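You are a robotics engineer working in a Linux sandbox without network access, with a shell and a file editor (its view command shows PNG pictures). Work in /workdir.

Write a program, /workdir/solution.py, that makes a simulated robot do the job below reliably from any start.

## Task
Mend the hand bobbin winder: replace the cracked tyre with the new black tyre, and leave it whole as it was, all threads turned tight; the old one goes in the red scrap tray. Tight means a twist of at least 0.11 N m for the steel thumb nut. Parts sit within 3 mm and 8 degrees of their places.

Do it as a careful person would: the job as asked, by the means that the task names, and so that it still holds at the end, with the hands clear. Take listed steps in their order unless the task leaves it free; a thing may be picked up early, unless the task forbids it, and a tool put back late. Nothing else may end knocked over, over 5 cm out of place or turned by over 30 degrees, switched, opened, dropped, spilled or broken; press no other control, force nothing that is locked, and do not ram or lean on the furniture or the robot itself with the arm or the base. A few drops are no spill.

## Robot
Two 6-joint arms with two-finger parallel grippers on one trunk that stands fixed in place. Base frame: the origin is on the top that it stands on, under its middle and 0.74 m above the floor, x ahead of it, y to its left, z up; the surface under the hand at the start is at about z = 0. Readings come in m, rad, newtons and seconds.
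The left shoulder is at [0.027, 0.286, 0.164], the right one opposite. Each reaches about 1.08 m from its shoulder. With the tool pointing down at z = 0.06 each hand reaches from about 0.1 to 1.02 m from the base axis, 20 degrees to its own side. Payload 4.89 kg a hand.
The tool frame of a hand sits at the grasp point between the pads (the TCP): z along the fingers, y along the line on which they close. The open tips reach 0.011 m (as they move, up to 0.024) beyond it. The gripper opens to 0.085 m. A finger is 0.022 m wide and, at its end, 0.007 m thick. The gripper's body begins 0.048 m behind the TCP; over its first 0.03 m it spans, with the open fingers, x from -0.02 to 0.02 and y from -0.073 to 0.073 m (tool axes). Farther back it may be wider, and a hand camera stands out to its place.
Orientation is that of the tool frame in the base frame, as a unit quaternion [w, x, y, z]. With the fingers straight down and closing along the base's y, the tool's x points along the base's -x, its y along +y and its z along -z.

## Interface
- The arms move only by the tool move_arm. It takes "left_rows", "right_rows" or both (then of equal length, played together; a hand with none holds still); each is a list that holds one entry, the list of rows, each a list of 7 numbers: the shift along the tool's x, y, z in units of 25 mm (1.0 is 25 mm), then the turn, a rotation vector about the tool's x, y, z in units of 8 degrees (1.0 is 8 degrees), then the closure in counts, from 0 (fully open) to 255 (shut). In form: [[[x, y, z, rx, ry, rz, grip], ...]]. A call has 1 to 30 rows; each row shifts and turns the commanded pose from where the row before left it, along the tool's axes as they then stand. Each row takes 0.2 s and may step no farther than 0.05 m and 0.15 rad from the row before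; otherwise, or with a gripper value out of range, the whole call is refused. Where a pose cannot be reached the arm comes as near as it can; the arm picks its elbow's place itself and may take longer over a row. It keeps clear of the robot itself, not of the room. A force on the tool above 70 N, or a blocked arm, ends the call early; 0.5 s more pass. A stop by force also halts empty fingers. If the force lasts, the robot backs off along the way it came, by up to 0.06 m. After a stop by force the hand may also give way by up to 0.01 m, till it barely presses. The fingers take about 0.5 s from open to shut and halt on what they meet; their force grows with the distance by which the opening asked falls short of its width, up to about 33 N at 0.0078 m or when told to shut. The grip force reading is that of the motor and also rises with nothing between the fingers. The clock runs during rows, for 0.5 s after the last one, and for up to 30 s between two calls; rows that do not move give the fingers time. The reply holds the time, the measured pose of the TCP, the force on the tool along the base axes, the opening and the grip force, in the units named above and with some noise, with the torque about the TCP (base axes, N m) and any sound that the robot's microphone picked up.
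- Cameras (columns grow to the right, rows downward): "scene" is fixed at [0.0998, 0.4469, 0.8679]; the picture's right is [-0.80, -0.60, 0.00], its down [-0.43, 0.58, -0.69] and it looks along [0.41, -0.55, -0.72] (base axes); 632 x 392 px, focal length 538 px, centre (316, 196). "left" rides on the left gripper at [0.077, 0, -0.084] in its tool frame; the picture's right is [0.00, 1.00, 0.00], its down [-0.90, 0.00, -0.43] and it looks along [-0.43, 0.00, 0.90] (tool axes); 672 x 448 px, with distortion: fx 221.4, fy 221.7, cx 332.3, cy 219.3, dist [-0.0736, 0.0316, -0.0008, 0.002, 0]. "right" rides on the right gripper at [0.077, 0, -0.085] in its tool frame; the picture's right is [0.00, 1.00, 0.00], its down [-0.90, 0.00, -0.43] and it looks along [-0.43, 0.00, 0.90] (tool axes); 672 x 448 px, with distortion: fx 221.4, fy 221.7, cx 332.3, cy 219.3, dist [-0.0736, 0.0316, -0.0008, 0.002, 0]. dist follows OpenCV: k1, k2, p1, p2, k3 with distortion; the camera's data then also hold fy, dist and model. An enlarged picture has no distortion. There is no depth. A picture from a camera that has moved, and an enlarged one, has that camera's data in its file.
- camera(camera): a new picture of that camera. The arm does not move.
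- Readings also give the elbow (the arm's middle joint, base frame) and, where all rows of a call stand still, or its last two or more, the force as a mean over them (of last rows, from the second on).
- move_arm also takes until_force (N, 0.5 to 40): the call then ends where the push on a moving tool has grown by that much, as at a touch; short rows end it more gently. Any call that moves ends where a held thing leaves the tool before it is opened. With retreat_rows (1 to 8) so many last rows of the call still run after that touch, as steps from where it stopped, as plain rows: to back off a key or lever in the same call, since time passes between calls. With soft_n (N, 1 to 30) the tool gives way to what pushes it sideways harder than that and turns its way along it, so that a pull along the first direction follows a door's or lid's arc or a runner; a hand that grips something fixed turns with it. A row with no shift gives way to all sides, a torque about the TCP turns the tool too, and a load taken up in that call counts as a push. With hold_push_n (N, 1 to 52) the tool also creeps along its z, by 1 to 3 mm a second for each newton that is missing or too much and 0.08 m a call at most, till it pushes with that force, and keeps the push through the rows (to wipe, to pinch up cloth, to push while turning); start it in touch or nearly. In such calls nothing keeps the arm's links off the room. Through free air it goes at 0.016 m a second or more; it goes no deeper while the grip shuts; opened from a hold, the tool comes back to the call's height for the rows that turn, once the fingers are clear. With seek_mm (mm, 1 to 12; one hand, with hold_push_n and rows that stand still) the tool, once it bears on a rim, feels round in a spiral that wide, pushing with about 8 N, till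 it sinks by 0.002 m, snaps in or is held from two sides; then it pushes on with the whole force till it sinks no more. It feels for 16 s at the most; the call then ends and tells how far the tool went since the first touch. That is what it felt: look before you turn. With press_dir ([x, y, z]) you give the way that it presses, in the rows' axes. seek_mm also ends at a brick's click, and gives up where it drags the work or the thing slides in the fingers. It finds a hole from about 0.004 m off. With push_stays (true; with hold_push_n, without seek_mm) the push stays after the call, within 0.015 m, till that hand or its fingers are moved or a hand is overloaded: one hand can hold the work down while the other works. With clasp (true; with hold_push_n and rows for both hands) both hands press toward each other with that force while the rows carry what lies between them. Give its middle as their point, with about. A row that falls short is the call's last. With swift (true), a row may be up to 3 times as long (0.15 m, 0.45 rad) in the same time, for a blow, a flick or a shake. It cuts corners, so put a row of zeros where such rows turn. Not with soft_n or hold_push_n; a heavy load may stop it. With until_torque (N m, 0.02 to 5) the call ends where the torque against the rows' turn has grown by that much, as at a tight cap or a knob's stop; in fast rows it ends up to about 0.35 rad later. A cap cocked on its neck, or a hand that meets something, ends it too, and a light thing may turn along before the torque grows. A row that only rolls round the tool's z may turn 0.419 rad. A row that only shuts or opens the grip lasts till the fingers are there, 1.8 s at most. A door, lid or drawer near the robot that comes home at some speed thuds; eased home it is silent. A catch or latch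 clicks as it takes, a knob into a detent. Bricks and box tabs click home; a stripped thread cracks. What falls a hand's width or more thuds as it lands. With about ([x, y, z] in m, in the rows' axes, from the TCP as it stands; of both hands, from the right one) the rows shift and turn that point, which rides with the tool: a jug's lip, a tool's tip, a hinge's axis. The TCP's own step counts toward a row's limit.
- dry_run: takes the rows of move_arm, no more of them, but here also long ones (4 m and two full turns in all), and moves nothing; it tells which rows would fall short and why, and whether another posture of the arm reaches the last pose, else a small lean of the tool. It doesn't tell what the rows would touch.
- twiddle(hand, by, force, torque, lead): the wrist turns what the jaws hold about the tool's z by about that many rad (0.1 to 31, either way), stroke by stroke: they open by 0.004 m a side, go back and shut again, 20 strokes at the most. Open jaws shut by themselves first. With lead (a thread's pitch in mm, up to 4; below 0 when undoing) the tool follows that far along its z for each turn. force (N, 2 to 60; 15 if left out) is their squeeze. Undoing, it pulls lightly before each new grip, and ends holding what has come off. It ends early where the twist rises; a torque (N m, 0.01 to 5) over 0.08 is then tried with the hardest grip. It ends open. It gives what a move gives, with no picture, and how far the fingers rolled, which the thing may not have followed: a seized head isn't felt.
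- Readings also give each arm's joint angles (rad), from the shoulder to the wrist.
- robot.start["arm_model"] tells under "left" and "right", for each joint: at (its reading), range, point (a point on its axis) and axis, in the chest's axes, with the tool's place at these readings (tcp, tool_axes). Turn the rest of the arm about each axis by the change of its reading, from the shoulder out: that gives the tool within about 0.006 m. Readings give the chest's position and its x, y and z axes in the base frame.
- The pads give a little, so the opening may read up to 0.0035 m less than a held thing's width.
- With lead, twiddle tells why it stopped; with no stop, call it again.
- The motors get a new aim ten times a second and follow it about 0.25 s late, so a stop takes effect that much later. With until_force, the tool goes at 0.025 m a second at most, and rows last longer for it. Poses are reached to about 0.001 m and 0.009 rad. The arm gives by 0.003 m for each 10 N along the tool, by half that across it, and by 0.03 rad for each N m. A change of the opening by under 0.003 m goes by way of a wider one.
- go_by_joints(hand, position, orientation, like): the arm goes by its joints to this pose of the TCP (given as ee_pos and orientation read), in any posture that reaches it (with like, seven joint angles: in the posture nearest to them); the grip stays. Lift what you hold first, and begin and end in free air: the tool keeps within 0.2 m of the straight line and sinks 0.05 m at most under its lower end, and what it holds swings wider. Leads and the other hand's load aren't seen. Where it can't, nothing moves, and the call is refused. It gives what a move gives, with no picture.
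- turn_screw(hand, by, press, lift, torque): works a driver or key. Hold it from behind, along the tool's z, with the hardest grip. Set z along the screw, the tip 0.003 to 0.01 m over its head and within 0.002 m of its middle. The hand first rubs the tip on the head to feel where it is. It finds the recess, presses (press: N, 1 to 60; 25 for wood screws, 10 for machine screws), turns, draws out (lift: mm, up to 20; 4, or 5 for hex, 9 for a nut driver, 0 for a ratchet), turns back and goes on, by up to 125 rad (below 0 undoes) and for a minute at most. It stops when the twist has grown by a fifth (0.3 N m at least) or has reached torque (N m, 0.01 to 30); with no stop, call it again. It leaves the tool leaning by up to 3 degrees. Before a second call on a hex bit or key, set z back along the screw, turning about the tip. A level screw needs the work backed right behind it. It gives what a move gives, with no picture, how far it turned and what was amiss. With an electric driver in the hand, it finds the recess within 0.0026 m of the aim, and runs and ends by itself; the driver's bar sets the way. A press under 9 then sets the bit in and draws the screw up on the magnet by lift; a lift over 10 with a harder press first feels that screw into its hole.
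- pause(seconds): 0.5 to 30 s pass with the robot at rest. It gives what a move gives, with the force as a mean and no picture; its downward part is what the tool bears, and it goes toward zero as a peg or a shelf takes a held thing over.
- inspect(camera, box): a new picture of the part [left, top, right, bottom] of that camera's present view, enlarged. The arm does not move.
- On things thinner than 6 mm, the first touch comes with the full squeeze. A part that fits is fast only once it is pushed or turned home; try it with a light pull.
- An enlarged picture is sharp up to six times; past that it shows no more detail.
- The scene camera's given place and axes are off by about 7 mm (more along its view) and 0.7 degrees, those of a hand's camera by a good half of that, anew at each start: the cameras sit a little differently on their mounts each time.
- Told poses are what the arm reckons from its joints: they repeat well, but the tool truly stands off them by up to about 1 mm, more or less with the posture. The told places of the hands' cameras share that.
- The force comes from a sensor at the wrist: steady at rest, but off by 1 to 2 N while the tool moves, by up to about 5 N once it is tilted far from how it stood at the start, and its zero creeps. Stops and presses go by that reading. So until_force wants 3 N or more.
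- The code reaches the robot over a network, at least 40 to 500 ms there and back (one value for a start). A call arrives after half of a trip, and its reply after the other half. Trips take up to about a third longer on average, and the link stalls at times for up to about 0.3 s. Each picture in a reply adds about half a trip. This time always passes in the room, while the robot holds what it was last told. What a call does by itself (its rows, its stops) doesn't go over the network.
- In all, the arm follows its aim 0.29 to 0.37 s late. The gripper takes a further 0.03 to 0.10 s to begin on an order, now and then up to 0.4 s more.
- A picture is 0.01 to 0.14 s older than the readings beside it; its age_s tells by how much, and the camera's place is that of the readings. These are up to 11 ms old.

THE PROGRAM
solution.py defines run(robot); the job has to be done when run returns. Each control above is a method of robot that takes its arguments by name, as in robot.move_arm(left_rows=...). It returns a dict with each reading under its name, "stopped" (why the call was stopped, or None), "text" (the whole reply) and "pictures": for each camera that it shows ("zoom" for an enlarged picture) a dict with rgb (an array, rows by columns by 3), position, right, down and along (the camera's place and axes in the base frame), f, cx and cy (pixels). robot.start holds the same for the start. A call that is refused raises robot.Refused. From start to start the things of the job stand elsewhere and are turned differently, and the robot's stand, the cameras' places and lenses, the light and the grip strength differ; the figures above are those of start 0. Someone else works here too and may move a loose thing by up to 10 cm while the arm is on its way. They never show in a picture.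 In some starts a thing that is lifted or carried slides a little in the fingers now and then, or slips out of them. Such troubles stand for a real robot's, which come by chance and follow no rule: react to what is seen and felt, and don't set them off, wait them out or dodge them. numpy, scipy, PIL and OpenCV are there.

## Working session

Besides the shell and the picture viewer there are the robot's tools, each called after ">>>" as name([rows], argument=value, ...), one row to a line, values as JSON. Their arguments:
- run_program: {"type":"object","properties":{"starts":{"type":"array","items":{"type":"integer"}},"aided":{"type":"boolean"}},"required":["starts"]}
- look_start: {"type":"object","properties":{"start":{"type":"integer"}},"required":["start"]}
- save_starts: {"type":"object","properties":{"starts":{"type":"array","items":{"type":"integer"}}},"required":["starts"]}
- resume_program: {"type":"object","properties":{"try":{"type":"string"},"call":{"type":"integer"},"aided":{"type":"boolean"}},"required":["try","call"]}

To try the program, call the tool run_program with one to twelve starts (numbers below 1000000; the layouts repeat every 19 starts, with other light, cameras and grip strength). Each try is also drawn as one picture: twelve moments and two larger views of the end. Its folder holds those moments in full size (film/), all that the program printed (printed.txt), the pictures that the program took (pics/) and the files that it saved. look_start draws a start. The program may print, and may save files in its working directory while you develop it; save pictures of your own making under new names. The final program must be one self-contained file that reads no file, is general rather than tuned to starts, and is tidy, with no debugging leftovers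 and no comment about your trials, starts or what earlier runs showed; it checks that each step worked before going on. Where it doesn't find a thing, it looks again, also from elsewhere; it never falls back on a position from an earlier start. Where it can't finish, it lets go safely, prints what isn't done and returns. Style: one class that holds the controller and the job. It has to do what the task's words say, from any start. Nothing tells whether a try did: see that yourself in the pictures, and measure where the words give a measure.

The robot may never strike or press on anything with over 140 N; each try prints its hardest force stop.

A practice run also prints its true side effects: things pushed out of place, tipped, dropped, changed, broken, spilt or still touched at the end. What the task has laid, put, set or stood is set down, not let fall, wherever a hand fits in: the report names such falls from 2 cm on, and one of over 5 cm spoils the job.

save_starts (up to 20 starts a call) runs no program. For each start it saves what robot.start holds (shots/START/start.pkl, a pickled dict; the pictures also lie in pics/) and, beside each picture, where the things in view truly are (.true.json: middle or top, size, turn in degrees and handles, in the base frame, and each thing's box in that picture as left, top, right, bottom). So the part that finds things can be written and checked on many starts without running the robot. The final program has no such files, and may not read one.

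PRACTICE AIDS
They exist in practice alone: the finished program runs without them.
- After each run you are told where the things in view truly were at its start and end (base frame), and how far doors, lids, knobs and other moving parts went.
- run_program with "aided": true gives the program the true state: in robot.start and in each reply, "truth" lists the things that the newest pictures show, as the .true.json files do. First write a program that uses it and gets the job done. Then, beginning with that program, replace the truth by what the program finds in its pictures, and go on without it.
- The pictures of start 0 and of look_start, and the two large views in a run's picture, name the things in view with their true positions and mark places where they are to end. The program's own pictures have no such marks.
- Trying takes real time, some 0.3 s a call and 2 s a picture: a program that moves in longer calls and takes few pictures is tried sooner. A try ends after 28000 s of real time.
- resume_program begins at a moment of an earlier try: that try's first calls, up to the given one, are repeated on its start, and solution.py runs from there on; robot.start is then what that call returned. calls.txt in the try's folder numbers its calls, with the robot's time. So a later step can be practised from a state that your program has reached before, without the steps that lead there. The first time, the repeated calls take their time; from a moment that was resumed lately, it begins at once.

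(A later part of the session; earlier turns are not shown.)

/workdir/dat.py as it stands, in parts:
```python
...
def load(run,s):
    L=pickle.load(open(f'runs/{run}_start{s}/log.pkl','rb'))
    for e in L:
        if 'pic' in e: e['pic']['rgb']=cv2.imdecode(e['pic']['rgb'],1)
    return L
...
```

```bash
cd /workdir; for s in 21 28; do echo == $s; grep -v '^  #' runs/013_start$s/log.txt | grep -i flange | cut -c1-200 | head -30; done; echo == 24;  grep -v '^  #' runs/013_start24/log.txt | tail -12 | cut -c1-250; tail -30 runs/013_start24/log.txt | cut -c1-260
```

```text
== 21
68s spindle [cracked tyre flange bobbin thumb nut] [0.3238, 0.063, 0.0801] 0.437 0.391 0.184 0.000
291s spindle [cracked tyre flange bobbin] [0.3235, 0.0623, 0.0801] 0.466 0.449 0.431 0.000
318s spindle [cracked tyre flange] [0.3234, 0.0626, 0.0801] 0.522 0.529 0.486 0.000
337s set down flange [0.5235, 0.205, -0.4]
340s part flange [0.3646, -0.1078, 0.0176] 0.746
340s colour flange [0.05079999938607216, -0.5644999742507935] 0.009 0.331
427s part flange [0.3642, -0.1076, 0.0176] 0.715
427s colour flange [-0.053700000047683716, -0.2809000015258789] 0.006 0.476
434s sightings flange [[0.540 [0.365, -0.105, 0.018]] [0.330 [0.305, -0.095, 0.018]] [0.300 [0.346, -0.048, 0.018]]]
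434s sightings flange [[0.510 [0.325, 0.13, 0.051]] [0.330 [0.322, 0.064, 0.037]] [0.280 [0.346, -0.048, 0.018]]]
434s sightings flange [[0.350 [0.348, 0.337, 0.022]] [0.330 [0.348, 0.337, 0.022]] [0.210 [0.314, 0.296, 0.022]]]
446s part flange [0.3644, -0.1077, 0.0176] 0.717
446s colour flange [-0.05139999836683273, -0.28540000319480896] 0.007 0.429
451s part flange [0.3259, 0.1263, 0.0506] 0.183
458s sightings flange [[0.560 [0.364, -0.104, 0.018]] [0.350 [0.345, -0.049, 0.018]] [0.300 [0.305, -0.096, 0.018]]]
458s sightings flange [[0.390 [0.324, 0.131, 0.051]] [0.340 [0.345, -0.049, 0.018]] [0.310 [0.322, 0.058, 0.037]]]
458s sightings flange [[0.300 [0.347, 0.337, 0.022]] [0.280 [0.348, 0.337, 0.022]] [0.240 [0.282, 0.181, 0.037]]]
470s part flange [0.3641, -0.1074, 0.0176] 0.719
470s colour flange [-0.045899998396635056, -0.31839999556541443] 0.008 0.386
475s part flange [0.3214, 0.1264, 0.0506] 0.163
480s sightings flange [[0.610 [0.365, -0.106, 0.018]] [0.390 [0.306, -0.096, 0.018]] [0.360 [0.346, -0.049, 0.018]]]
480s sightings flange [[0.380 [0.346, -0.049, 0.018]] [0.350 [0.348, -0.047, 0.018]] [0.340 [0.324, 0.127, 0.051]]]
480s sightings flange [[0.340 [0.348, 0.338, 0.022]] [0.320 [0.348, 0.338, 0.022]] [0.180 [0.368, 0.176, 0.037]]]
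492s part flange [0.3644, -0.1074, 0.0176] 0.717
492s colour flange [-0.053700000047683716, -0.2799000144004822] 0.006 0.495
== 28
60s spindle [cracked tyre flange bobbin thumb nut] [0.2742, -0.0371, 0.0804] 0.478 0.441 0.227 0.000
274s spindle [cracked tyre flange bobbin] [0.2734, -0.038, 0.0804] 0.469 0.455 0.425 0.000
295s spindle [cracked tyre flange] [0.2735, -0.0378, 0.0804] 0.499 0.526 0.413 0.000
309s set down flange [0.2905, -0.2508, 0.3001]
312s part flange [0.3344, -0.1582, 0.0179] 0.717
312s colour flange [0.0820000022649765, -0.6351000070571899] 0.013 0.249
404s part flange [0.3342, -0.1583, 0.0179] 0.695
404s colour flange [-0.04479999840259552, -0.40790000557899475] 0.007 0.474
410s sightings flange [[0.540 [0.335, -0.156, 0.018]] [0.320 [0.216, -0.157, 0.018]] [0.300 [0.218, -0.157, 0.018]]]
410s sightings flange [[0.530 [0.336, -0.156, 0.018]] [0.510 [0.336, -0.156, 0.018]] [0.450 [0.275, 0.029, 0.051]]]
410s sightings flange [[0.340 [0.293, 0.235, 0.022]] [0.340 [0.293, 0.235, 0.022]] [0.240 [0.295, 0.227, 0.022]]]
419s part flange [0.3342, -0.1583, 0.0179] 0.681
419s colour flange [-0.024700000882148743, -0.42340001463890076] 0.008 0.453
422s part flange [0.2757, 0.026, 0.0509] 0.173
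428s sightings flange [[0.540 [0.336, -0.155, 0.018]] [0.320 [0.335, -0.151, 0.018]] [0.290 [0.277, -0.149, 0.018]]]
428s sightings flange [[0.530 [0.336, -0.155, 0.018]] [0.510 [0.336, -0.155, 0.018]] [0.360 [0.275, 0.03, 0.051]]]
428s sightings flange [[0.310 [0.293, 0.235, 0.022]] [0.310 [0.293, 0.235, 0.022]] [0.260 [0.262, 0.198, 0.022]]]
438s part flange [0.3344, -0.1582, 0.0179] 0.685
438s colour flange [-0.05290000140666962, -0.42410001158714294] 0.008 0.473
441s part flange [0.2721, 0.0264, 0.0509] 0.160
445s sightings flange [[0.580 [0.335, -0.157, 0.018]] [0.370 [0.277, -0.149, 0.018]] [0.310 [0.216, -0.157, 0.018]]]
445s sightings flange [[0.600 [0.335, -0.157, 0.018]] [0.570 [0.336, -0.157, 0.018]] [0.360 [0.276, -0.149, 0.018]]]
445s sightings flange [[0.330 [0.294, 0.235, 0.022]] [0.320 [0.292, 0.236, 0.022]] [0.290 [0.294, 0.228, 0.022]]]
454s part flange [0.334, -0.1584, 0.0179] 0.696
454s colour flange [-0.025200000032782555, -0.41190001368522644] 0.008 0.433
== 24
318s part flange [0.2833, -0.1859, 0.0175] 0.601
318s colour flange [0.1657000035047531, -0.8420000076293945] 0.017 -0.126
323s spindle [cracked tyre] [0.223, -0.0368, 0.08] 0.385 0.435 0.336 0.000
336s tray namespace(middle=array([0.244, 0.24 , 0.   ]), size=array([0.108, 0.088]), angle=np.float64(1.5707963267948966), fill=np.float64(0.9795870182179433))
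350s winder [0.223, 0.027, 0.0] [0.2227, -0.0372, 0.08] 0.573
350s tray namespace(middle=array([0.243, 0.231, 0.   ]), size=array([0.118, 0.09 ]), angle=np.float64(1.5707963267948966), fill=np.float64(0.9719399373088459))
362s tray namespace(middle=array([0.244, 0.24 , 0.   ]), size=array([0.108, 0.088]), angle=np.float64(1.5707963267948966), fill=np.float64(0.9816913941969293))
372s tray namespace(middle=array([0.244, 0.24 , 0.   ]), size=array([0.108, 0.088]), angle=np.float64(1.5707963267948966), fill=np.float64(0.9865314589485968))
380s tray namespace(middle=array([0.244, 0.24 , 0.   ]), size=array([0.108, 0.088]), angle=np.float64(1.5707963267948966), fill=np.float64(0.9877940845359884))
395s set down cracked tyre [1.09, 0.68, -1.9]
398s part cracked tyre [0.1338, -0.1859, 0.0195] 0.421
398s colour cracked tyre [-0.017000000923871994, -0.014999999664723873] 0.221 -0.564
  #151 dry 'every row is in reach'
  #152 move_arm t=376.6 n=19 p=[0.2686, 0.2401, 0.115] j7=-0.302 F=[0.8, 0.3, -0.1] Tz=-0.01 gap=0.0314
  #153 move_arm t=379.7 n=11 p=[0.299, 0.2399, 0.1147] j7=1.028 F=[-0.3, -0.1, -0.2] Tz=-0.02 gap=0.0314
  #154 camera black tyre[0.246, -0.126, 0.014]/0 brass flange[0.283, -0.186, 0.013]/0 teal bobbin[0.223, -0.197, 0.015]/0 nut[0.183, -0.146, 0.016]/0 cracked tyre[0.299, 0.24, 0.102]/0
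380s tray namespace(middle=array([0.244, 0.24 , 0.   ]), size=array([0.108, 0.088]), angle=np.float64(1.5707963267948966), fill=np.float64(0.9877940845359884))
  #155 dry 'right hand would fall short: row 9, 10, 11, 12, 13, 14, 15, 16, 17, 18 (row 9: the arm would meet th'
  #156 dry 'right hand would fall short: row 4, 5 (row 4: the arm would meet the other arm; short by 0.004 m and'
  #157 dry 'right hand would fall short: row 21, 22, 23, 24, 25, 26, 27 (row 21: the arm would meet the other ar'
  #158 dry 'right hand would fall short: row 5, 6 (row 5: the arm would meet the other arm; short by 0.016 m and'
  #159 dry 'right hand would fall short: row 20, 21, 22, 23, 24, 25, 26 (row 20: the arm would meet the other ar'
  #160 dry 'right hand would fall short: row 1 (row 1: the arm would meet the other arm; short by 0.079 m and 0.'
  #161 dry 'right hand would fall short: row 1, 2, 3, 4, 5, 6 (row 1: the arm would meet the other arm; short by'
  #162 dry 'right hand would fall short: row 5, 6, 7, 8 (row 5: the arm would meet the other arm; short by 0.006'
  #163 dry 'right hand would fall short: row 2, 3, 4, 5, 6, 7, 8, 9 (row 2: the arm would meet the other arm; sh'
  #164 dry 'right hand would fall short: row 2, 3, 4, 5, 6, 7, 8, 9, 10, 11 (row 2: the arm would meet the other'
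  #165 dry 'every row is in reach'
  #166 move_arm t=385.6 n=19 p=[0.2507, 0.2404, 0.1149] j7=-1.098 F=[0.2, 0.3, -0.1] Tz=-0.02 gap=0.0314
  #167 dry "right hand would fall short: row 5 (row 5: the arm would meet the robot's body; short by 0.009 m and"
  #168 dry 'every row is in reach'
  #169 dry 'every row is in reach'
  #170 move_arm t=390.0 n=16 p=[0.1325, -0.1874, 0.1157] j7=-0.524 F=[0.4, 0.8, 0.1] Tz=-0.01 gap=0.0314
  #171 move_arm t=391.6 n=4 p=[0.1333, -0.1865, 0.0467] j7=-0.52 F=[0.0, -0.3, 0.6] Tz=0.0 gap=0.0314
  #172 move_arm t=395.1 n=13 p=[0.1338, -0.1865, 0.0326] j7=-0.52 F=[-0.5, 0.3, 0.5] Tz=-0.02 gap=0.0314
395s set down cracked tyre [1.09, 0.68, -1.9]
  #173 move_arm t=396.3 n=1 p=[0.1339, -0.1865, 0.0325] j7=-0.524 F=[0.1, 0.1, 0.4] Tz=-0.01 gap=0.0439
  #174 move_arm t=397.7 n=3 p=[0.1324, -0.1868, 0.0748] j7=-0.518 F=[-0.1, 0.1, -0.2] Tz=-0.04 gap=0.0439
  #175 inspect black tyre[0.246, -0.126, 0.014]/0 brass flange[0.283, -0.186, 0.013]/0 teal bobbin[0.223, -0.197, 0.015]/0 nut[0.183, -0.146, 0.016]/0 cracked tyre[0.134, -0.186, 0.014]/0
398s part cracked tyre [0.1338, -0.1859, 0.0195] 0.421
398s colour cracked tyre [-0.017000000923871994, -0.014999999664723873] 0.221 -0.564
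  #176 move_arm t=400.0 n=7 p=[0.1343, -0.1851, 0.1319] j7=-0.513 F=[1.9, -2.1, -0.1] Tz=-0.02 gap=0.0439 STOP stopped in row 4 (right hand): the arm was blocked (forearm on something outside); the commanded pose is now the measured one
```

```bash
cd /workdir; sed -n '/^323s/,/^380s/p' runs/013_start24/log.txt | cut -c1-330; sed -n 300,356p core.py; cat runs/013_start24/printed.txt; ls runs/013_start24
```

```text
323s spindle [cracked tyre] [0.223, -0.0368, 0.08] 0.385 0.435 0.336 0.000
  #88 move_arm t=324.8 n=3 p=[0.2231, -0.0364, 0.0773] j7=-0.745 F=[0.2, 0.1, 0.4] Tz=0.0 gap=0.0436
  #89 move_arm t=326.0 n=2 p=[0.2233, -0.0372, 0.0744] j7=-0.747 F=[0.2, 0.0, 0.2] Tz=-0.01 gap=0.0436
  #90 move_arm t=327.6 n=4 p=[0.2227, -0.0374, 0.0597] j7=-0.745 F=[0.1, 0.2, 0.9] Tz=0.0 gap=0.0436
  #91 move_arm t=329.5 n=1 p=[0.2227, -0.0374, 0.0599] j7=-0.745 F=[0.4, 0.0, 0.6] Tz=-0.01 gap=0.0314
  #92 move_arm t=332.7 n=12 p=[0.223, -0.0377, 0.1149] j7=-0.747 F=[-0.1, 0.1, -0.7] Tz=-0.02 gap=0.0314
  #93 move_arm t=336.1 n=13 p=[0.2983, 0.2335, 0.115] j7=1.026 F=[0.2, -0.7, -0.1] Tz=-0.02 gap=0.0314
  #94 camera black tyre[0.246, -0.126, 0.014]/0 brass flange[0.283, -0.186, 0.013]/0 teal bobbin[0.223, -0.197, 0.015]/0 nut[0.183, -0.146, 0.016]/0 cracked tyre[0.298, 0.234, 0.095]/0
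336s tray namespace(middle=array([0.244, 0.24 , 0.   ]), size=array([0.108, 0.088]), angle=np.float64(1.5707963267948966), fill=np.float64(0.9795870182179433))
  #95 dry 'right hand would fall short: row 10, 11, 12, 13, 14, 15, 16, 17, 18 (row 10: the arm would meet the '
  #96 dry 'right hand would fall short: row 4, 5 (row 4: the arm would meet the other arm; short by 0.004 m and'
  #97 dry 'right hand would fall short: row 20, 21, 22, 23, 24, 25, 26, 27 (row 20: the arm would meet the othe'
  #98 dry 'right hand would fall short: row 5, 6 (row 5: the arm would meet the other arm; short by 0.015 m and'
  #99 dry 'right hand would fall short: row 20, 21, 22, 23, 24, 25, 26 (row 20: the arm would meet the other ar'
  #100 dry 'right hand would fall short: row 1 (row 1: the arm would meet the other arm; short by 0.075 m and 0.'
  #101 dry 'right hand would fall short: row 2, 3, 4, 5, 6 (row 2: the arm would meet the other arm; short by 0.'
  #102 dry 'right hand would fall short: row 5, 6, 7, 8 (row 5: the arm would meet the other arm; short by 0.005'
  #103 dry 'right hand would fall short: row 2, 3, 4, 5, 6, 7, 8, 9 (row 2: the arm would meet the other arm; sh'
  #104 dry 'right hand would fall short: row 2, 3, 4, 5, 6, 7, 8, 9, 10, 11 (row 2: the arm would meet the other'
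  #105 dry 'every row is in reach'
  #106 move_arm t=342.0 n=19 p=[0.2503, 0.2393, 0.1145] j7=-1.079 F=[0.8, 0.0, -0.1] Tz=-0.01 gap=0.0314
  #107 move_arm t=344.1 n=17 p=[0.265, 0.2398, 0.1143] j7=-0.443 F=[-0.3, -0.1, -0.1] Tz=-0.03 gap=0.0314
  #108 camera black tyre[0.246, -0.126, 0.014]/0 brass flange[0.283, -0.186, 0.013]/0 teal bobbin[0.223, -0.197, 0.015]/0 nut[0.183, -0.146, 0.016]/0 cracked tyre[0.265, 0.24, 0.095]/0
  #109 move_arm t=347.1 n=10 p=[0.2651, 0.2398, 0.3805] j7=-0.443 F=[-0.1, -0.2, -0.1] Tz=-0.03 gap=0.0314
  #110 move_arm t=350.3 n=12 p=[0.2993, -0.0801, 0.3798] j7=0.635 F=[0.1, 0.3, 0.1] Tz=-0.01 gap=0.0314
  #111 camera black tyre[0.246, -0.126, 0.014]/0 brass flange[0.283, -0.186, 0.013]/0 teal bobbin[0.223, -0.197, 0.015]/0 nut[0.183, -0.146, 0.016]/0 cracked tyre[0.3, -0.08, 0.364]/0
  #112 inspect black tyre[0.246, -0.126, 0.014]/0 brass flange[0.283, -0.186, 0.013]/0 teal bobbin[0.223, -0.197, 0.015]/0 nut[0.183, -0.146, 0.016]/0 cracked tyre[0.3, -0.08, 0.364]/0
350s winder [0.223, 0.027, 0.0] [0.2227, -0.0372, 0.08] 0.573
350s tray namespace(middle=array([0.243, 0.231, 0.   ]), size=array([0.118, 0.09 ]), angle=np.float64(1.5707963267948966), fill=np.float64(0.9719399373088459))
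  #113 dry 'right hand would fall short: row 18 (row 18: the arm would meet the other arm; short by 0.016 m and '
  #114 dry 'right hand would fall short: row 5 (row 5: the arm would meet the other arm; short by 0.035 m and 0.'
  #115 dry 'right hand would fall short: row 26, 27 (row 26: the arm would meet the other arm; short by 0.006 m '
  #116 dry 'right hand would fall short: row 3 (row 3: the arm would meet the other arm; short by 0.023 m and 0.'
  #117 dry 'right hand would fall short: row 21 (row 21: the arm would meet the other arm; short by 0.021 m and '
  #118 dry 'right hand would fall short: row 5, 6 (row 5: the arm would meet the other arm; short by 0.015 m and'
  #119 dry 'right hand would fall short: row 1 (row 1: the arm would meet the other arm; short by 0.06 m and 0.0'
  #120 dry 'right hand would fall short: row 15 (row 15: the arm would meet the other arm; short by 0.017 m and '
  #121 dry 'right hand would fall short: row 10 (row 10: the arm would meet the other arm; short by 0.025 m and '
  #122 dry 'right hand would fall short: row 10, 11 (row 10: the arm would meet the other arm; short by 0.021 m '
  #123 dry 'every row is in reach'
  #124 move_arm t=357.2 n=19 p=[0.2414, 0.2252, 0.1199] j7=-1.358 F=[0.4, -0.5, 0.5] Tz=0.0 gap=0.0314
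  #125 move_arm t=361.8 n=19 p=[0.2979, 0.2306, 0.1141] j7=1.021 F=[-0.1, 0.1, 0.3] Tz=-0.01 gap=0.0314
  #126 camera black tyre[0.246, -0.126, 0.014]/0 brass flange[0.283, -0.186, 0.013]/0 teal bobbin[0.223, -0.197, 0.015]/0 nut[0.183, -0.146, 0.016]/0 cracked tyre[0.298, 0.231, 0.099]/0
362s tray namespace(middle=array([0.244, 0.24 , 0.   ]), size=array([0.108, 0.088]), angle=np.float64(1.5707963267948966), fill=np.float64(0.9816913941969293))
  #127 dry 'right hand would fall short: row 15, 16, 17, 18 (row 15: the arm would meet the other arm; short by '
  #128 dry 'right hand would fall short: row 5 (row 5: the arm would meet the other arm; short by 0.019 m and 0.'
  #129 dry 'right hand would fall short: row 21, 22, 23, 24, 25, 26, 27 (row 21: the arm would meet the other ar'
  #130 dry 'right hand would fall short: row 5, 6 (row 5: the arm would meet the other arm; short by 0.015 m and'
  #131 dry 'right hand would fall short: row 20, 21, 22, 23, 24, 25, 26 (row 20: the arm would meet the other ar'
  #132 dry 'right hand would fall short: row 1 (row 1: the arm would meet the other arm; short by 0.071 m and 0.'
  #133 dry 'right hand would fall short: row 2, 3, 4, 5, 6 (row 2: the arm would meet the other arm; short by 0.'
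  #134 dry 'right hand would fall short: row 5, 6, 7, 8 (row 5: the arm would meet the other arm; short by 0.004'
  #135 dry 'right hand would fall short: row 2, 3, 4, 5, 6, 7, 8, 9 (row 2: the arm would meet the other arm; sh'
  #136 dry 'right hand would fall short: row 2, 3, 4, 5, 6, 7, 8, 9, 10, 11 (row 2: the arm would meet the other'
  #137 dry 'every row is in reach'
  #138 move_arm t=367.7 n=19 p=[0.2507, 0.2389, 0.1144] j7=-1.107 F=[0.6, 0.0, -0.4] Tz=0.0 gap=0.0314
  #139 move_arm t=371.9 n=17 p=[0.2993, 0.2402, 0.1148] j7=1.028 F=[-0.1, 0.3, 0.1] Tz=-0.02 gap=0.0314
  #140 camera black tyre[0.246, -0.126, 0.014]/0 brass flange[0.283, -0.186, 0.013]/0 teal bobbin[0.223, -0.197, 0.015]/0 nut[0.183, -0.146, 0.016]/0 cracked tyre[0.299, 0.24, 0.102]/0
372s tray namespace(middle=array([0.244, 0.24 , 0.   ]), size=array([0.108, 0.088]), angle=np.float64(1.5707963267948966), fill=np.float64(0.9865314589485968))
  #141 dry 'right hand would fall short: row 9, 10, 11, 12, 13, 14, 15, 16, 17, 18 (row 9: the arm would meet th'
  #142 dry 'right hand would fall short: row 4, 5 (row 4: the arm would meet the other arm; short by 0.005 m and'
  #143 dry 'right hand would fall short: row 20, 21, 22, 23, 24, 25, 26, 27 (row 20: the arm would meet the othe'
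  #144 dry 'right hand would fall short: row 5, 6 (row 5: the arm would meet the other arm; short by 0.016 m and'
  #145 dry 'right hand would fall short: row 20, 21, 22, 23, 24, 25, 26 (row 20: the arm would meet the other ar'
  #146 dry 'right hand would fall short: row 1 (row 1: the arm would meet the other arm; short by 0.078 m and 0.'
  #147 dry 'right hand would fall short: row 1, 2, 3, 4, 5, 6 (row 1: the arm would meet the other arm; short by'
  #148 dry 'right hand would fall short: row 5, 6, 7, 8 (row 5: the arm would meet the other arm; short by 0.006'
  #149 dry 'right hand would fall short: row 2, 3, 4, 5, 6, 7, 8, 9 (row 2: the arm would meet the other arm; sh'
  #150 dry 'right hand would fall short: row 2, 3, 4, 5, 6, 7, 8, 9, 10, 11 (row 2: the arm would meet the other'
  #151 dry 'every row is in reach'
  #152 move_arm t=376.6 n=19 p=[0.2686, 0.2401, 0.115] j7=-0.302 F=[0.8, 0.3, -0.1] Tz=-0.01 gap=0.0314
  #153 move_arm t=379.7 n=11 p=[0.299, 0.2399, 0.1147] j7=1.028 F=[-0.3, -0.1, -0.2] Tz=-0.02 gap=0.0314
  #154 camera black tyre[0.246, -0.126, 0.014]/0 brass flange[0.283, -0.186, 0.013]/0 teal bobbin[0.223, -0.197, 0.015]/0 nut[0.183, -0.146, 0.016]/0 cracked tyre[0.299, 0.24, 0.102]/0
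380s tray namespace(middle=array([0.244, 0.24 , 0.   ]), size=array([0.108, 0.088]), angle=np.float64(1.5707963267948966), fill=np.float64(0.9877940845359884))

    def settle(self, position):
        """Come down to a place in two moves, the second of which mends the first one's error."""
        return self.move(position + 4 * MM * UP) and self.move(position)

    def feel(self, z, step=2 * MM, force=4):
        """Go straight up or down to a height, but only as far as a touch; True if it got there."""
        return self.play(self.rows(at_height(self.tcp, z), step=step), until_force=force)

    def set_fingers(self, closure):
        if closure != self.closure["right"]:
            self.closure["right"] = closure
            self.play([[0] * 6 + [closure]])

    def open_to(self, gap):
        self.set_fingers(int(np.clip(253 - gap / MM * 2.95, 0, SHUT)))
        self.held = None

    def holds(self, part):
        """Whether the shut fingers stand as wide as the part."""
        gap = self.reading["right_finger_gap"]
        there = self.closure["right"] == SHUT and -3.5 * MM < gap - part.width < 2 * MM
        self.held = part if there else None
        return there

    def wrist_middle(self, point):
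        """The yaw at the middle of the wrist's travel when the hand is over a point."""
        way = (point - self.robot.start["arm_model"]["right"]["point"][0])[:2]
        return np.arctan2(way[1], way[0]) - np.arcsin(min(WRIST_OFFSET / np.linalg.norm(way), 1.0))

    def work_yaw(self):
        """The yaw that keeps both fingers beside the wheel, the camera away from it if it can."""
        middle = self.wrist_middle(self.spindle)
        yaw = wrap(self.facing, middle)
        return yaw if abs(yaw - middle) < 2.6 else wrap(self.facing + np.pi, middle)

    def in_reach(self, position, yaw, lean):
        rows = self.rows(position, yaw, lean, step=1.0)
        text = self.robot.dry_run(right_rows=[rows[:30]])["text"]
        return "fall short" not in text

    # ---- The camera

    def aim(self, view):
        """Put a view's camera where it truly is."""
        view.eye = view.told_eye + view.told_axes @ self.mount[:3]
        view.axes = view.told_axes @ Rotation.from_rotvec(self.mount[3:]).as_matrix()
        return view

    def view_of(self, picture):
        return self.aim(SimpleNamespace(
            colour=np.log(picture["rgb"].astype(np.float32) + 12), tensors={},
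            told_eye=np.array(picture["position"]),
            told_axes=np.array([picture["right"], picture["down"], picture["along"]]).T,
            fx=picture["f"], fy=picture.get("fy", picture["f"]), cx=picture["cx"], cy=picture["cy"],
            dist=picture.get("dist")))

Stopped: the cracked tyre could not be laid in the tray. Not done: lay the cracked tyre in the tray, put on the new tyre, put back the flange, put back the bobbin, put back the nut, tighten the nut.
calls.txt
film
film.png
log.txt
pics
printed.txt
solution.py
states.pkl
```

```bash
cd /workdir; grep -h "STOP" runs/013_start*/log.txt | sed 's/.*STOP//' | sed 's/[0-9.]\+/N/g' | cut -c1-160 | sort | uniq -c; grep -l "blocked" runs/013*/log.txt
```

```text
     12  it has come off its thread and is still held rolled -N
      5  stopped in row N (right hand): it sank and bears again, or is held from two sides; the commanded pose is now the measured one
      1  stopped in row N (right hand): the arm was blocked (forearm on something outside); the commanded pose is now the measured one
      4  stopped in row N (right hand): the held thing left the tool; the commanded pose is now the measured one
      1  stopped in row N (right hand): the held thing left the tool; the commanded pose is now the measured one heard=thud
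    109  stopped in row N (right hand): touch
     44  the twist at the wrist rose to the torque asked for rolled N
runs/013_start24/log.txt
```

```bash
cd /workdir; grep -n "held thing left" runs/013_start*/log.txt | cut -c1-220; for s in 22 23 36 29; do echo == $s; grep -n -A14 -B6 "held thing left" runs/013_start$s/log.txt | cut -c1-230; done | head -150
```

```text
runs/013_start22/log.txt:203:  #157 move_arm t=449.9 n=6 p=[0.3654, -0.1393, 0.1236] j7=-1.112 F=[-0.9, 0.4, 0.5] Tz=0.01 gap=0.0 STOP stopped in row 6 (right hand): the held thing left the tool; the commanded pose is no
runs/013_start22/log.txt:288:  #219 move_arm t=543.8 n=6 p=[0.3746, -0.2454, 0.1158] j7=-1.391 F=[-1.0, 1.2, 0.4] Tz=0.01 gap=0.0 STOP stopped in row 1 (right hand): the held thing left the tool; the commanded pose is no
runs/013_start23/log.txt:117:  #93 move_arm t=334.4 n=13 p=[0.398, 0.1829, 0.1162] j7=0.845 F=[-0.2, 0.6, 2.0] Tz=0.0 gap=0.0 STOP stopped in row 13 (right hand): the held thing left the tool; the commanded pose is now t
runs/013_start23/log.txt:151:  #117 move_arm t=367.5 n=12 p=[0.3755, 0.093, 0.1161] j7=-0.688 F=[-0.7, -0.2, 1.4] Tz=0.0 gap=0.0 STOP stopped in row 1 (right hand): the held thing left the tool; the commanded pose is now
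runs/013_start29/log.txt:99:  #79 move_arm t=303.8 n=4 p=[0.2128, -0.1582, 0.0483] j7=-0.522 F=[-0.6, 0.3, -0.2] Tz=-0.01 gap=0.0 STOP stopped in row 4 (right hand): the held thing left the tool; the commanded pose is no
== 22
197-  #151 move_arm t=439.8 n=4 p=[0.3137, -0.2563, 0.0511] j7=-1.047 F=[-0.2, 0.6, 0.0] Tz=0.04 gap=0.0397
198-  #152 move_arm t=441.2 n=2 p=[0.3133, -0.2564, 0.0474] j7=-1.047 F=[-1.1, 0.8, 0.4] Tz=0.02 gap=0.0397
199-  #153 move_arm t=442.8 n=3 p=[0.3138, -0.2563, 0.0358] j7=-1.042 F=[-0.4, 0.7, 0.6] Tz=0.03 gap=0.0397
200-  #154 move_arm t=444.2 n=1 p=[0.3138, -0.2563, 0.0357] j7=-1.042 F=[-0.3, 0.8, 0.9] Tz=0.04 gap=0.025
201-  #155 move_arm t=445.9 n=4 p=[0.313, -0.2564, 0.0558] j7=-1.047 F=[-0.2, 0.2, -0.1] Tz=-0.01 gap=0.025
202-  #156 move_arm t=447.9 n=4 p=[0.3129, -0.2565, 0.1158] j7=-1.044 F=[-0.6, 0.5, 0.0] Tz=0.0 gap=0.025
203:  #157 move_arm t=449.9 n=6 p=[0.3654, -0.1393, 0.1236] j7=-1.112 F=[-0.9, 0.4, 0.5] Tz=0.01 gap=0.0 STOP stopped in row 6 (right hand): the held thing left the tool; the commanded pose is now the measured one
204-  #158 move_arm t=451.5 n=1 p=[0.3648, -0.1407, 0.1237] j7=-1.108 F=[-0.7, 0.9, 0.2] Tz=0.02 gap=0.0381
205-  #159 move_arm t=452.9 n=2 p=[0.3728, -0.1359, 0.1156] j7=-1.171 F=[-0.5, 0.4, 0.3] Tz=0.02 gap=0.0381
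206-  #160 inspect black tyre[0.372, -0.137, 0.04]/0 brass flange[0.414, -0.213, 0.013]/180 teal bobbin[0.433, -0.256, 0.015]/0 nut[0.373, -0.247, 0.016]/0 cracked tyre[0.392, 0.14, 0.018]/0
207-453s spindle [new tyre flange] [0.3732, -0.1363, 0.081] 0.200 0.088 0.523 0.000
208-453s spindle [new tyre] [0.3732, -0.1362, 0.081] 0.374 0.375 0.514 0.000
209-  #161 move_arm t=454.9 n=2 p=[0.3729, -0.1358, 0.1159] j7=-1.171 F=[-0.6, 0.4, 0.2] Tz=0.03 gap=0.0381
210-  #162 inspect black tyre[0.372, -0.137, 0.04]/0 brass flange[0.414, -0.213, 0.013]/180 teal bobbin[0.433, -0.256, 0.015]/0 nut[0.373, -0.247, 0.016]/0 cracked tyre[0.392, 0.14, 0.018]/0
211-455s spindle [new tyre flange] [0.3732, -0.1363, 0.081] 0.177 0.057 0.519 0.000
212-455s spindle [new tyre] [0.3732, -0.1363, 0.081] 0.366 0.364 0.520 0.000
213-  #163 move_arm t=457.1 n=1 p=[0.3729, -0.1359, 0.1159] j7=-1.171 F=[-1.1, 0.9, 0.5] Tz=0.03 gap=0.0848
214-  #164 move_arm t=460.6 n=13 p=[0.4062, -0.1022, 0.3403] j7=0.454 F=[-0.9, 0.9, 0.7] Tz=0.0 gap=0.0848
215-  #165 camera black tyre[0.372, -0.137, 0.04]/0 brass flange[0.414, -0.213, 0.013]/180 teal bobbin[0.433, -0.256, 0.015]/0 nut[0.373, -0.247, 0.016]/0 cracked tyre[0.392, 0.14, 0.018]/0
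216-  #166 inspect black tyre[0.372, -0.137, 0.04]/0 brass flange[0.414, -0.213, 0.013]/180 teal bobbin[0.433, -0.256, 0.015]/0 nut[0.373, -0.247, 0.016]/0 cracked tyre[0.392, 0.14, 0.018]/0
217-461s sightings flange [[0.510 [0.414, -0.213, 0.019]] [0.450 [0.414, -0.212, 0.019]] [0.420 [0.434, -0.257, 0.019]]]
--
282-  #213 move_arm t=535.0 n=3 p=[0.3745, -0.2476, 0.0576] j7=-1.396 F=[-0.9, 0.3, 0.8] Tz=0.04 gap=0.0381
283-  #214 move_arm t=536.4 n=2 p=[0.3748, -0.247, 0.0532] j7=-1.395 F=[-1.1, 0.7, 0.7] Tz=0.01 gap=0.0381
284-  #215 move_arm t=538.2 n=4 p=[0.3742, -0.2463, 0.0382] j7=-1.393 F=[-0.8, 0.7, 1.0] Tz=0.01 gap=0.0381
285-  #216 move_arm t=539.5 n=1 p=[0.375, -0.2472, 0.0383] j7=-1.396 F=[-1.0, 1.3, 0.3] Tz=0.04 gap=0.0237
286-  #217 move_arm t=541.3 n=4 p=[0.3744, -0.2468, 0.0584] j7=-1.395 F=[-0.8, 1.2, -0.2] Tz=0.0 gap=0.0237
287-  #218 move_arm t=542.9 n=3 p=[0.3745, -0.2464, 0.1157] j7=-1.395 F=[-0.3, 0.7, -0.3] Tz=0.02 gap=0.0
288:  #219 move_arm t=543.8 n=6 p=[0.3746, -0.2454, 0.1158] j7=-1.391 F=[-1.0, 1.2, 0.4] Tz=0.01 gap=0.0 STOP stopped in row 1 (right hand): the held thing left the tool; the commanded pose is now the measured one
289-  #220 move_arm t=545.4 n=1 p=[0.3745, -0.2463, 0.1156] j7=-1.395 F=[-1.1, 0.8, 0.4] Tz=0.03 gap=0.0358
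290-  #221 move_arm t=547.4 n=5 p=[0.3737, -0.1362, 0.1159] j7=-1.173 F=[-1.3, 0.7, 0.6] Tz=0.01 gap=0.0358
291-  #222 inspect black tyre[0.372, -0.137, 0.04]/0 brass flange[0.372, -0.136, 0.05]/180 teal bobbin[0.372, -0.137, 0.059]/0 nut[0.38, -0.248, 0.016]/0 cracked tyre[0.392, 0.14, 0.018]/0
292-547s spindle [new tyre flange bobbin thumb nut] [0.3737, -0.1458, 0.081] 0.207 0.214 -0.087 0.000
293-547s spindle [new tyre flange bobbin] [0.3734, -0.1362, 0.081] 0.403 0.355 0.395 0.000
294-  #223 move_arm t=549.5 n=2 p=[0.3736, -0.1364, 0.1159] j7=-1.171 F=[-1.1, 0.6, 0.9] Tz=0.01 gap=0.0358
295-  #224 inspect black tyre[0.372, -0.137, 0.04]/0 brass flange[0.372, -0.136, 0.05]/180 teal bobbin[0.372, -0.137, 0.059]/0 nut[0.38, -0.248, 0.016]/0 cracked tyre[0.392, 0.14, 0.018]/0
296-550s spindle [new tyre flange bobbin thumb nut] [0.3734, -0.1464, 0.081] 0.197 0.200 -0.127 1.000
297-550s spindle [new tyre flange bobbin] [0.3734, -0.1363, 0.081] 0.395 0.357 0.387 0.000
298-  #225 move_arm t=551.9 n=1 p=[0.3736, -0.1363, 0.1159] j7=-1.171 F=[-1.1, 0.5, 0.4] Tz=0.02 gap=0.0838
299-  #226 move_arm t=555.5 n=13 p=[0.4045, -0.1022, 0.3402] j7=0.456 F=[-1.2, 1.0, 0.4] Tz=0.01 gap=0.0838
300-  #227 camera black tyre[0.372, -0.137, 0.04]/0 brass flange[0.372, -0.136, 0.05]/180 teal bobbin[0.372, -0.137, 0.059]/0 nut[0.38, -0.248, 0.016]/0 cracked tyre[0.392, 0.14, 0.018]/0
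301-  #228 inspect black tyre[0.372, -0.137, 0.04]/0 brass flange[0.372, -0.136, 0.05]/180 teal bobbin[0.372, -0.137, 0.059]/0 nut[0.38, -0.248, 0.016]/0 cracked tyre[0.392, 0.14, 0.018]/0
302-556s sightings thumb nut [[0.480 [0.381, -0.248, 0.025]] [0.190 [0.477, -0.529, 0.016]] [0.160 [0.384, -0.531, 0.016]]]
== 23
111-321s spindle [cracked tyre] [0.3231, -0.0872, 0.0812] 0.383 0.399 0.503 0.000
112-  #88 move_arm t=323.0 n=3 p=[0.323, -0.087, 0.0793] j7=-0.988 F=[-0.2, 0.4, 1.2] Tz=-0.01 gap=0.0441
113-  #89 move_arm t=324.2 n=2 p=[0.3233, -0.0879, 0.0751] j7=-0.99 F=[0.3, 0.1, 1.5] Tz=0.0 gap=0.0441
114-  #90 move_arm t=325.8 n=4 p=[0.3229, -0.0878, 0.0607] j7=-0.99 F=[-0.3, 0.7, 1.0] Tz=0.0 gap=0.0441
115-  #91 move_arm t=327.7 n=1 p=[0.3229, -0.0878, 0.0608] j7=-0.99 F=[-0.5, 0.3, 1.9] Tz=-0.02 gap=0.0312
116-  #92 move_arm t=330.9 n=12 p=[0.3238, -0.088, 0.1161] j7=-0.99 F=[-0.1, 0.5, 1.3] Tz=-0.01 gap=0.0312
117:  #93 move_arm t=334.4 n=13 p=[0.398, 0.1829, 0.1162] j7=0.845 F=[-0.2, 0.6, 2.0] Tz=0.0 gap=0.0 STOP stopped in row 13 (right hand): the held thing left the tool; the commanded pose is now the measured one heard=thud
118-  #94 camera black tyre[0.365, -0.3, 0.014]/0 brass flange[0.383, -0.206, 0.013]/0 nut[0.324, -0.197, 0.016]/0 cracked tyre[0.374, 0.093, 0.014]/0
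119-334s tray namespace(middle=array([0.343, 0.19 , 0.   ]), size=array([0.108, 0.09 ]), angle=np.float64(1.5707963267948966), fill=np.float64(0.9835392336096359))
120-  #95 move_arm t=336.0 n=1 p=[0.3984, 0.1827, 0.116] j7=0.843 F=[-0.1, 1.2, 1.9] Tz=-0.01 gap=0.0433
121-  #96 move_arm t=339.4 n=13 p=[0.3232, -0.0869, 0.116] j7=-0.984 F=[-0.4, 0.3, 1.5] Tz=0.0 gap=0.0433
122-  #97 inspect black tyre[0.365, -0.3, 0.014]/0 brass flange[0.383, -0.206, 0.013]/0 nut[0.324, -0.197, 0.016]/0 cracked tyre[0.374, 0.093, 0.014]/0
123-339s spindle [cracked tyre] [0.3227, -0.0872, 0.0812] 0.206 0.102 0.452 0.000
124-339s spindle [] [0.3227, -0.0874, 0.0812] 0.429 1.000 0.472 0.000
125-  #98 move_arm t=341.4 n=1 p=[0.3232, -0.0868, 0.1159] j7=-0.984 F=[-0.5, 0.2, 1.5] Tz=0.0 gap=0.0842
126-  #99 move_arm t=344.8 n=13 p=[0.3551, -0.0523, 0.3404] j7=0.604 F=[0.4, 0.2, 1.1] Tz=-0.02 gap=0.0842
127-  #100 camera black tyre[0.365, -0.3, 0.014]/0 brass flange[0.383, -0.206, 0.013]/0 teal bobbin[0.262, -0.207, 0.015]/0 nut[0.324, -0.197, 0.016]/0 cracked tyre[0.374, 0.093, 0.014]/0
128-  #101 inspect black tyre[0.365, -0.3, 0.014]/0 brass flange[0.383, -0.206, 0.013]/0 teal bobbin[0.262, -0.207, 0.015]/0 nut[0.324, -0.197, 0.016]/0 cracked tyre[0.374, 0.093, 0.014]/0
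129-345s sightings cracked tyre [[0.760 [0.364, -0.3, 0.021]] [0.360 [0.386, -0.208, 0.021]] [0.320 [0.383, -0.21, 0.021]]]
130-  #102 inspect black tyre[0.365, -0.3, 0.014]/0 brass flange[0.383, -0.206, 0.013]/0 teal bobbin[0.262, -0.207, 0.015]/0 nut[0.324, -0.197, 0.016]/0 cracked tyre[0.374, 0.093, 0.014]/0
131-345s sightings cracked tyre [[0.490 [0.377, 0.093, 0.021]] [0.330 [0.383, -0.21, 0.021]] [0.320 [0.386, -0.208, 0.021]]]
--
145-  #111 move_arm t=359.4 n=4 p=[0.3743, 0.0924, 0.0534] j7=-0.696 F=[-0.2, 0.6, 1.6] Tz=0.0 gap=0.0464
146-  #112 move_arm t=360.6 n=2 p=[0.3756, 0.0926, 0.0495] j7=-0.695 F=[-0.1, 1.3, 0.9] Tz=-0.01 gap=0.0464
147-  #113 move_arm t=362.3 n=4 p=[0.3755, 0.0926, 0.0359] j7=-0.695 F=[-0.6, -0.3, 2.1] Tz=0.0 gap=0.0464
148-  #114 move_arm t=363.5 n=1 p=[0.3754, 0.0925, 0.0357] j7=-0.695 F=[-0.7, -0.5, 1.4] Tz=0.0 gap=0.0312
149-  #115 move_arm t=365.1 n=4 p=[0.3755, 0.0925, 0.0561] j7=-0.698 F=[-0.7, 0.5, 1.2] Tz=-0.01 gap=0.0312
150-  #116 move_arm t=366.7 n=4 p=[0.3755, 0.0926, 0.1162] j7=-0.695 F=[0.0, 0.9, 0.9] Tz=-0.02 gap=0.0
151:  #117 move_arm t=367.5 n=12 p=[0.3755, 0.093, 0.1161] j7=-0.688 F=[-0.7, -0.2, 1.4] Tz=0.0 gap=0.0 STOP stopped in row 1 (right hand): the held thing left the tool; the commanded pose is now the measured one
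152-  #118 camera black tyre[0.365, -0.3, 0.014]/0 brass flange[0.383, -0.206, 0.013]/0 nut[0.324, -0.197, 0.016]/0 cracked tyre[0.375, 0.092, 0.014]/0
153-  #119 move_arm t=370.6 n=10 p=[0.3749, 0.0925, 0.3797] j7=-0.691 F=[-0.3, 0.3, 0.7] Tz=-0.01 gap=0.0
154-  #120 move_arm t=373.8 n=12 p=[0.2998, -0.0799, 0.3792] j7=0.627 F=[0.2, 1.2, 0.9] Tz=-0.01 gap=0.0
155-  #121 camera black tyre[0.365, -0.3, 0.014]/0 brass flange[0.383, -0.206, 0.013]/0 teal bobbin[0.262, -0.207, 0.015]/0 nut[0.324, -0.197, 0.016]/0 cracked tyre[0.375, 0.092, 0.014]/0
156-  #122 inspect black tyre[0.365, -0.3, 0.014]/0 brass flange[0.383, -0.206, 0.013]/0 teal bobbin[0.262, -0.207, 0.015]/0 nut[0.324, -0.197, 0.016]/0 cracked tyre[0.375, 0.092, 0.014]/0
157-374s winder [0.324, -0.022, 0.0] [0.3239, -0.0871, 0.0812] 0.473
158-374s tray namespace(middle=array([0.344, 0.185, 0.   ]), size=array([0.118, 0.092]), angle=np.float64(1.5707963267948966), fill=np.float64(0.9777083397344848))
159-  #123 move_arm t=376.1 n=1 p=[0.2999, -0.0798, 0.3792] j7=0.627 F=[0.2, 0.9, 1.4] Tz=-0.01 gap=0.0441
160-  #124 move_arm t=379.5 n=13 p=[0.3238, -0.0872, 0.1171] j7=-0.988 F=[-0.9, 0.3, 1.5] Tz=0.01 gap=0.0441
161-  #125 inspect black tyre[0.365, -0.3, 0.014]/0 brass flange[0.383, -0.206, 0.013]/0 teal bobbin[0.262, -0.207, 0.015]/0 nut[0.324, -0.197, 0.016]/0 cracked tyre[0.375, 0.092, 0.014]/0
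162-380s spindle [cracked tyre] [0.3228, -0.0871, 0.0812] 0.189 0.069 0.452 0.000
163-380s spindle [] [0.3228, -0.0873, 0.0812] 0.426 1.000 0.481 0.000
164-  #126 move_arm t=381.1 n=1 p=[0.3238, -0.0873, 0.117] j7=-0.988 F=[-0.4, 0.3, 1.6] Tz=-0.01 gap=0.0846
165-  #127 move_arm t=384.6 n=13 p=[0.3541, -0.0507, 0.3398] j7=0.606 F=[-0.1, 0.3, 1.0] Tz=-0.01 gap=0.0846
== 36
== 29
93-  #73 move_arm t=296.2 n=3 p=[0.2727, -0.0374, 0.0717] j7=-0.826 F=[-0.5, 0.2, 0.1] Tz=0.0 gap=0.0381
94-  #74 move_arm t=297.3 n=1 p=[0.2723, -0.0374, 0.0717] j7=-0.826 F=[-2.4, 0.1, 0.1] Tz=0.0 gap=0.025
95-  #75 move_arm t=299.8 n=9 p=[0.2725, -0.0372, 0.1149] j7=-0.826 F=[-0.5, 0.2, -0.8] Tz=-0.02 gap=0.025
96-  #76 dry 'every row is in reach'
97-  #77 dry 'every row is in reach'
98-  #78 move_arm t=302.0 n=6 p=[0.2114, -0.1576, 0.1137] j7=-0.517 F=[0.0, 0.8, -0.8] Tz=-0.02 gap=0.025
99:  #79 move_arm t=303.8 n=4 p=[0.2128, -0.1582, 0.0483] j7=-0.522 F=[-0.6, 0.3, -0.2] Tz=-0.01 gap=0.0 STOP stopped in row 4 (right hand): the held thing left the tool; the commanded pose is now the measured one
100-  #80 move_arm t=305.4 n=1 p=[0.2128, -0.1583, 0.0482] j7=-0.522 F=[-0.7, 0.3, -0.3] Tz=-0.01 gap=0.0381
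101-  #81 move_arm t=306.9 n=4 p=[0.2123, -0.1583, 0.115] j7=-0.522 F=[-0.5, 0.1, -0.6] Tz=-0.02 gap=0.0381
102-  #82 move_arm t=308.8 n=6 p=[0.2725, -0.0373, 0.1157] j7=-0.824 F=[-0.7, 0.1, -0.2] Tz=-0.03 gap=0.0381
103-  #83 inspect black tyre[0.362, -0.041, 0.014]/0 brass flange[0.215, -0.159, 0.013]/0 teal bobbin[0.333, -0.156, 0.015]/0 nut[0.272, -0.147, 0.016]/0 cracked tyre[0.272, -0.037, 0.04]/0
104-309s spindle [cracked tyre flange] [0.2725, -0.0378, 0.0803] 0.175 0.059 0.422 0.000
105-309s spindle [cracked tyre] [0.2725, -0.0376, 0.0803] 0.372 0.424 0.429 0.000
106-  #84 move_arm t=310.5 n=1 p=[0.2725, -0.0374, 0.1158] j7=-0.824 F=[-0.6, 0.2, -0.3] Tz=-0.03 gap=0.0848
107-  #85 move_arm t=313.9 n=13 p=[0.3074, -0.0048, 0.3405] j7=0.75 F=[-0.5, 0.2, -1.2] Tz=-0.03 gap=0.0848
108-  #86 camera black tyre[0.362, -0.041, 0.014]/0 brass flange[0.215, -0.159, 0.013]/0 teal bobbin[0.333, -0.156, 0.015]/0 nut[0.272, -0.147, 0.016]/0 cracked tyre[0.272, -0.037, 0.04]/0
109-  #87 inspect black tyre[0.362, -0.041, 0.014]/0 brass flange[0.215, -0.159, 0.013]/0 teal bobbin[0.333, -0.156, 0.015]/0 nut[0.272, -0.147, 0.016]/0 cracked tyre[0.272, -0.037, 0.04]/0
110-314s sightings flange [[0.590 [0.216, -0.159, 0.018]] [0.570 [0.217, -0.159, 0.018]] [0.400 [0.334, -0.158, 0.018]]]
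111-  #88 inspect black tyre[0.362, -0.041, 0.014]/0 brass flange[0.215, -0.159, 0.013]/0 teal bobbin[0.333, -0.156, 0.015]/0 nut[0.272, -0.147, 0.016]/0 cracked tyre[0.272, -0.037, 0.04]/0
112-314s sightings flange [[0.580 [0.216, -0.159, 0.018]] [0.460 [0.274, 0.029, 0.051]] [0.450 [0.218, -0.159, 0.018]]]
113-  #89 inspect black tyre[0.362, -0.041, 0.014]/0 brass flange[0.215, -0.159, 0.013]/0 teal bobbin[0.333, -0.156, 0.015]/0 nut[0.272, -0.147, 0.016]/0 cracked tyre[0.272, -0.037, 0.04]/0
```

View /workdir/runs/013_start24/film.png

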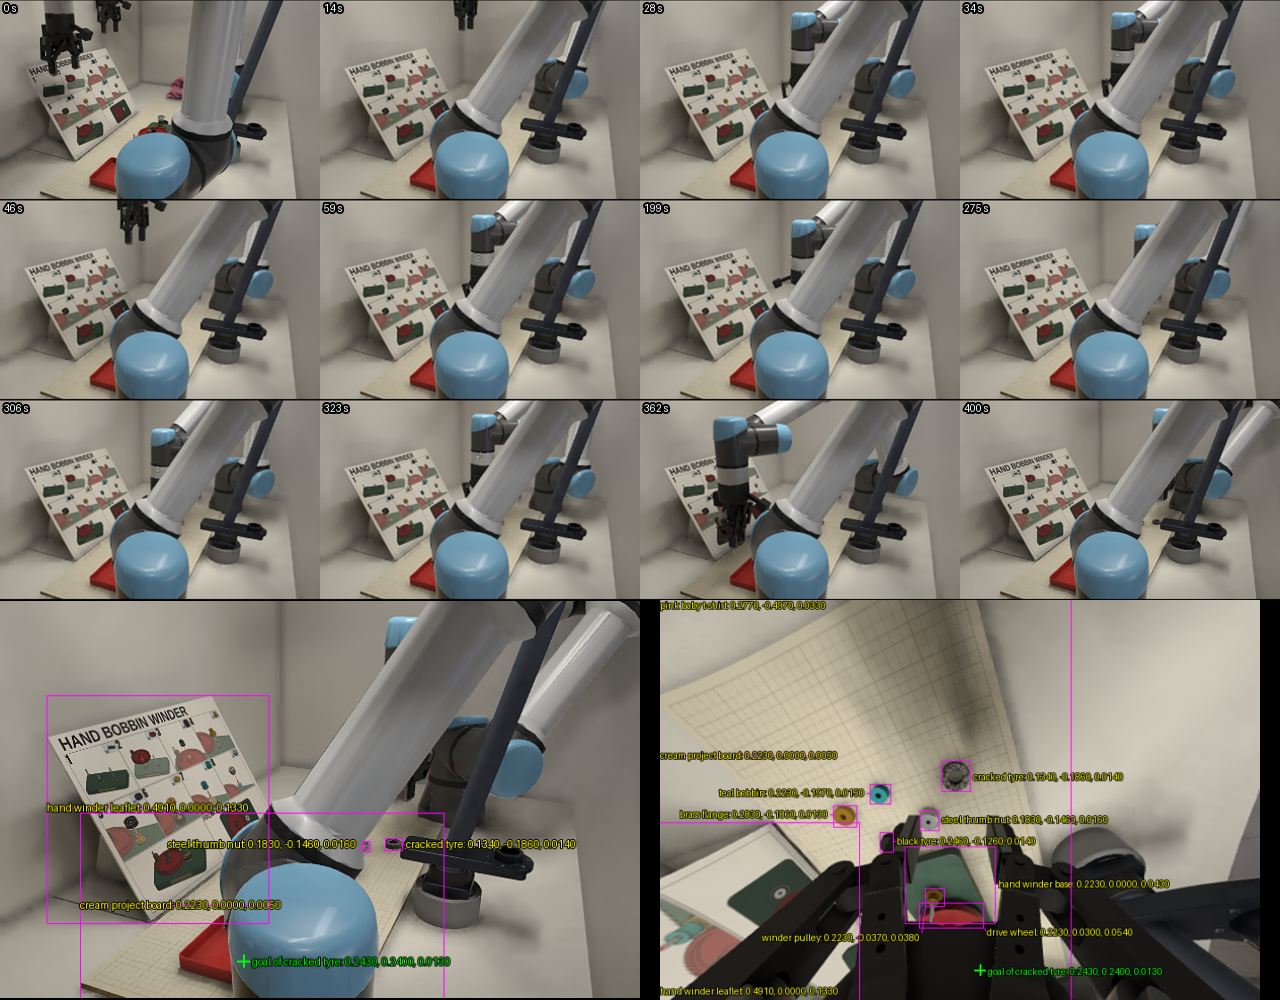

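```bash
cd /workdir; ls runs/013_start24/film; tail -3 runs/013_start24/calls.txt | cut -c1-300; python3 - <<'E'
import pickle,numpy as np
s=pickle.load(open('shots/0/start.pkl','rb'))
for h in ('left','right'):
    m=s['arm_model'][h]
    print(h,{k:np.round(v,3).tolist() for k,v in m.items()})
E
cat mont.py; ls shots
```

```text
00_0s.png
01_14s.png
02_28s.png
03_34s.png
04_46s.png
05_59s.png
06_199s.png
07_275s.png
08_306s.png
09_323s.png
10_362s.png
11_400s.png
174 397.7 s move_arm
175 397.8 s inspect
176 400.0 s move_arm
import sys,glob
from PIL import Image,ImageDraw
def mont(files,out,cols=2,scale=1.0,rot=False):
    ims=[Image.open(f).convert('RGB') for f in files]
    w,h=int(672*scale),int(448*scale)
    W=Image.new('RGB',(w*cols,h*((len(ims)+cols-1)//cols)))
    for i,(im,f) in enumerate(zip(ims,files)):
        im.thumbnail((w,h))
        if rot: im=im.rotate(180)
        ImageDraw.Draw(im).text((3,3),f.split('/')[-1],fill=(255,255,0))
        W.paste(im,(w*(i%cols),h*(i//cols)))
    W.save(out)
if __name__=='__main__':
    a=sys.argv[1:]
    mont(a[3:],'pics/m.png',int(a[0]),float(a[1]),a[2]=='r')
0
1
10
11
12
13
14
15
16
17
18
2
3
4
5
6
7
8
9Traceback (most recent call last):
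  File "<stdin>", line 5, in <module>
    return _wrapfunc(a, 'round', decimals=decimals, out=out)
    return _wrapit(obj, method, *args, **kwds)
    result = getattr(arr, method)(*args, **kwds)
numpy._core._exceptions._UFuncOutputCastingError: Cannot cast ufunc 'multiply' output from dtype('float64') to dtype('bool') with casting rule 'same_kind'
```

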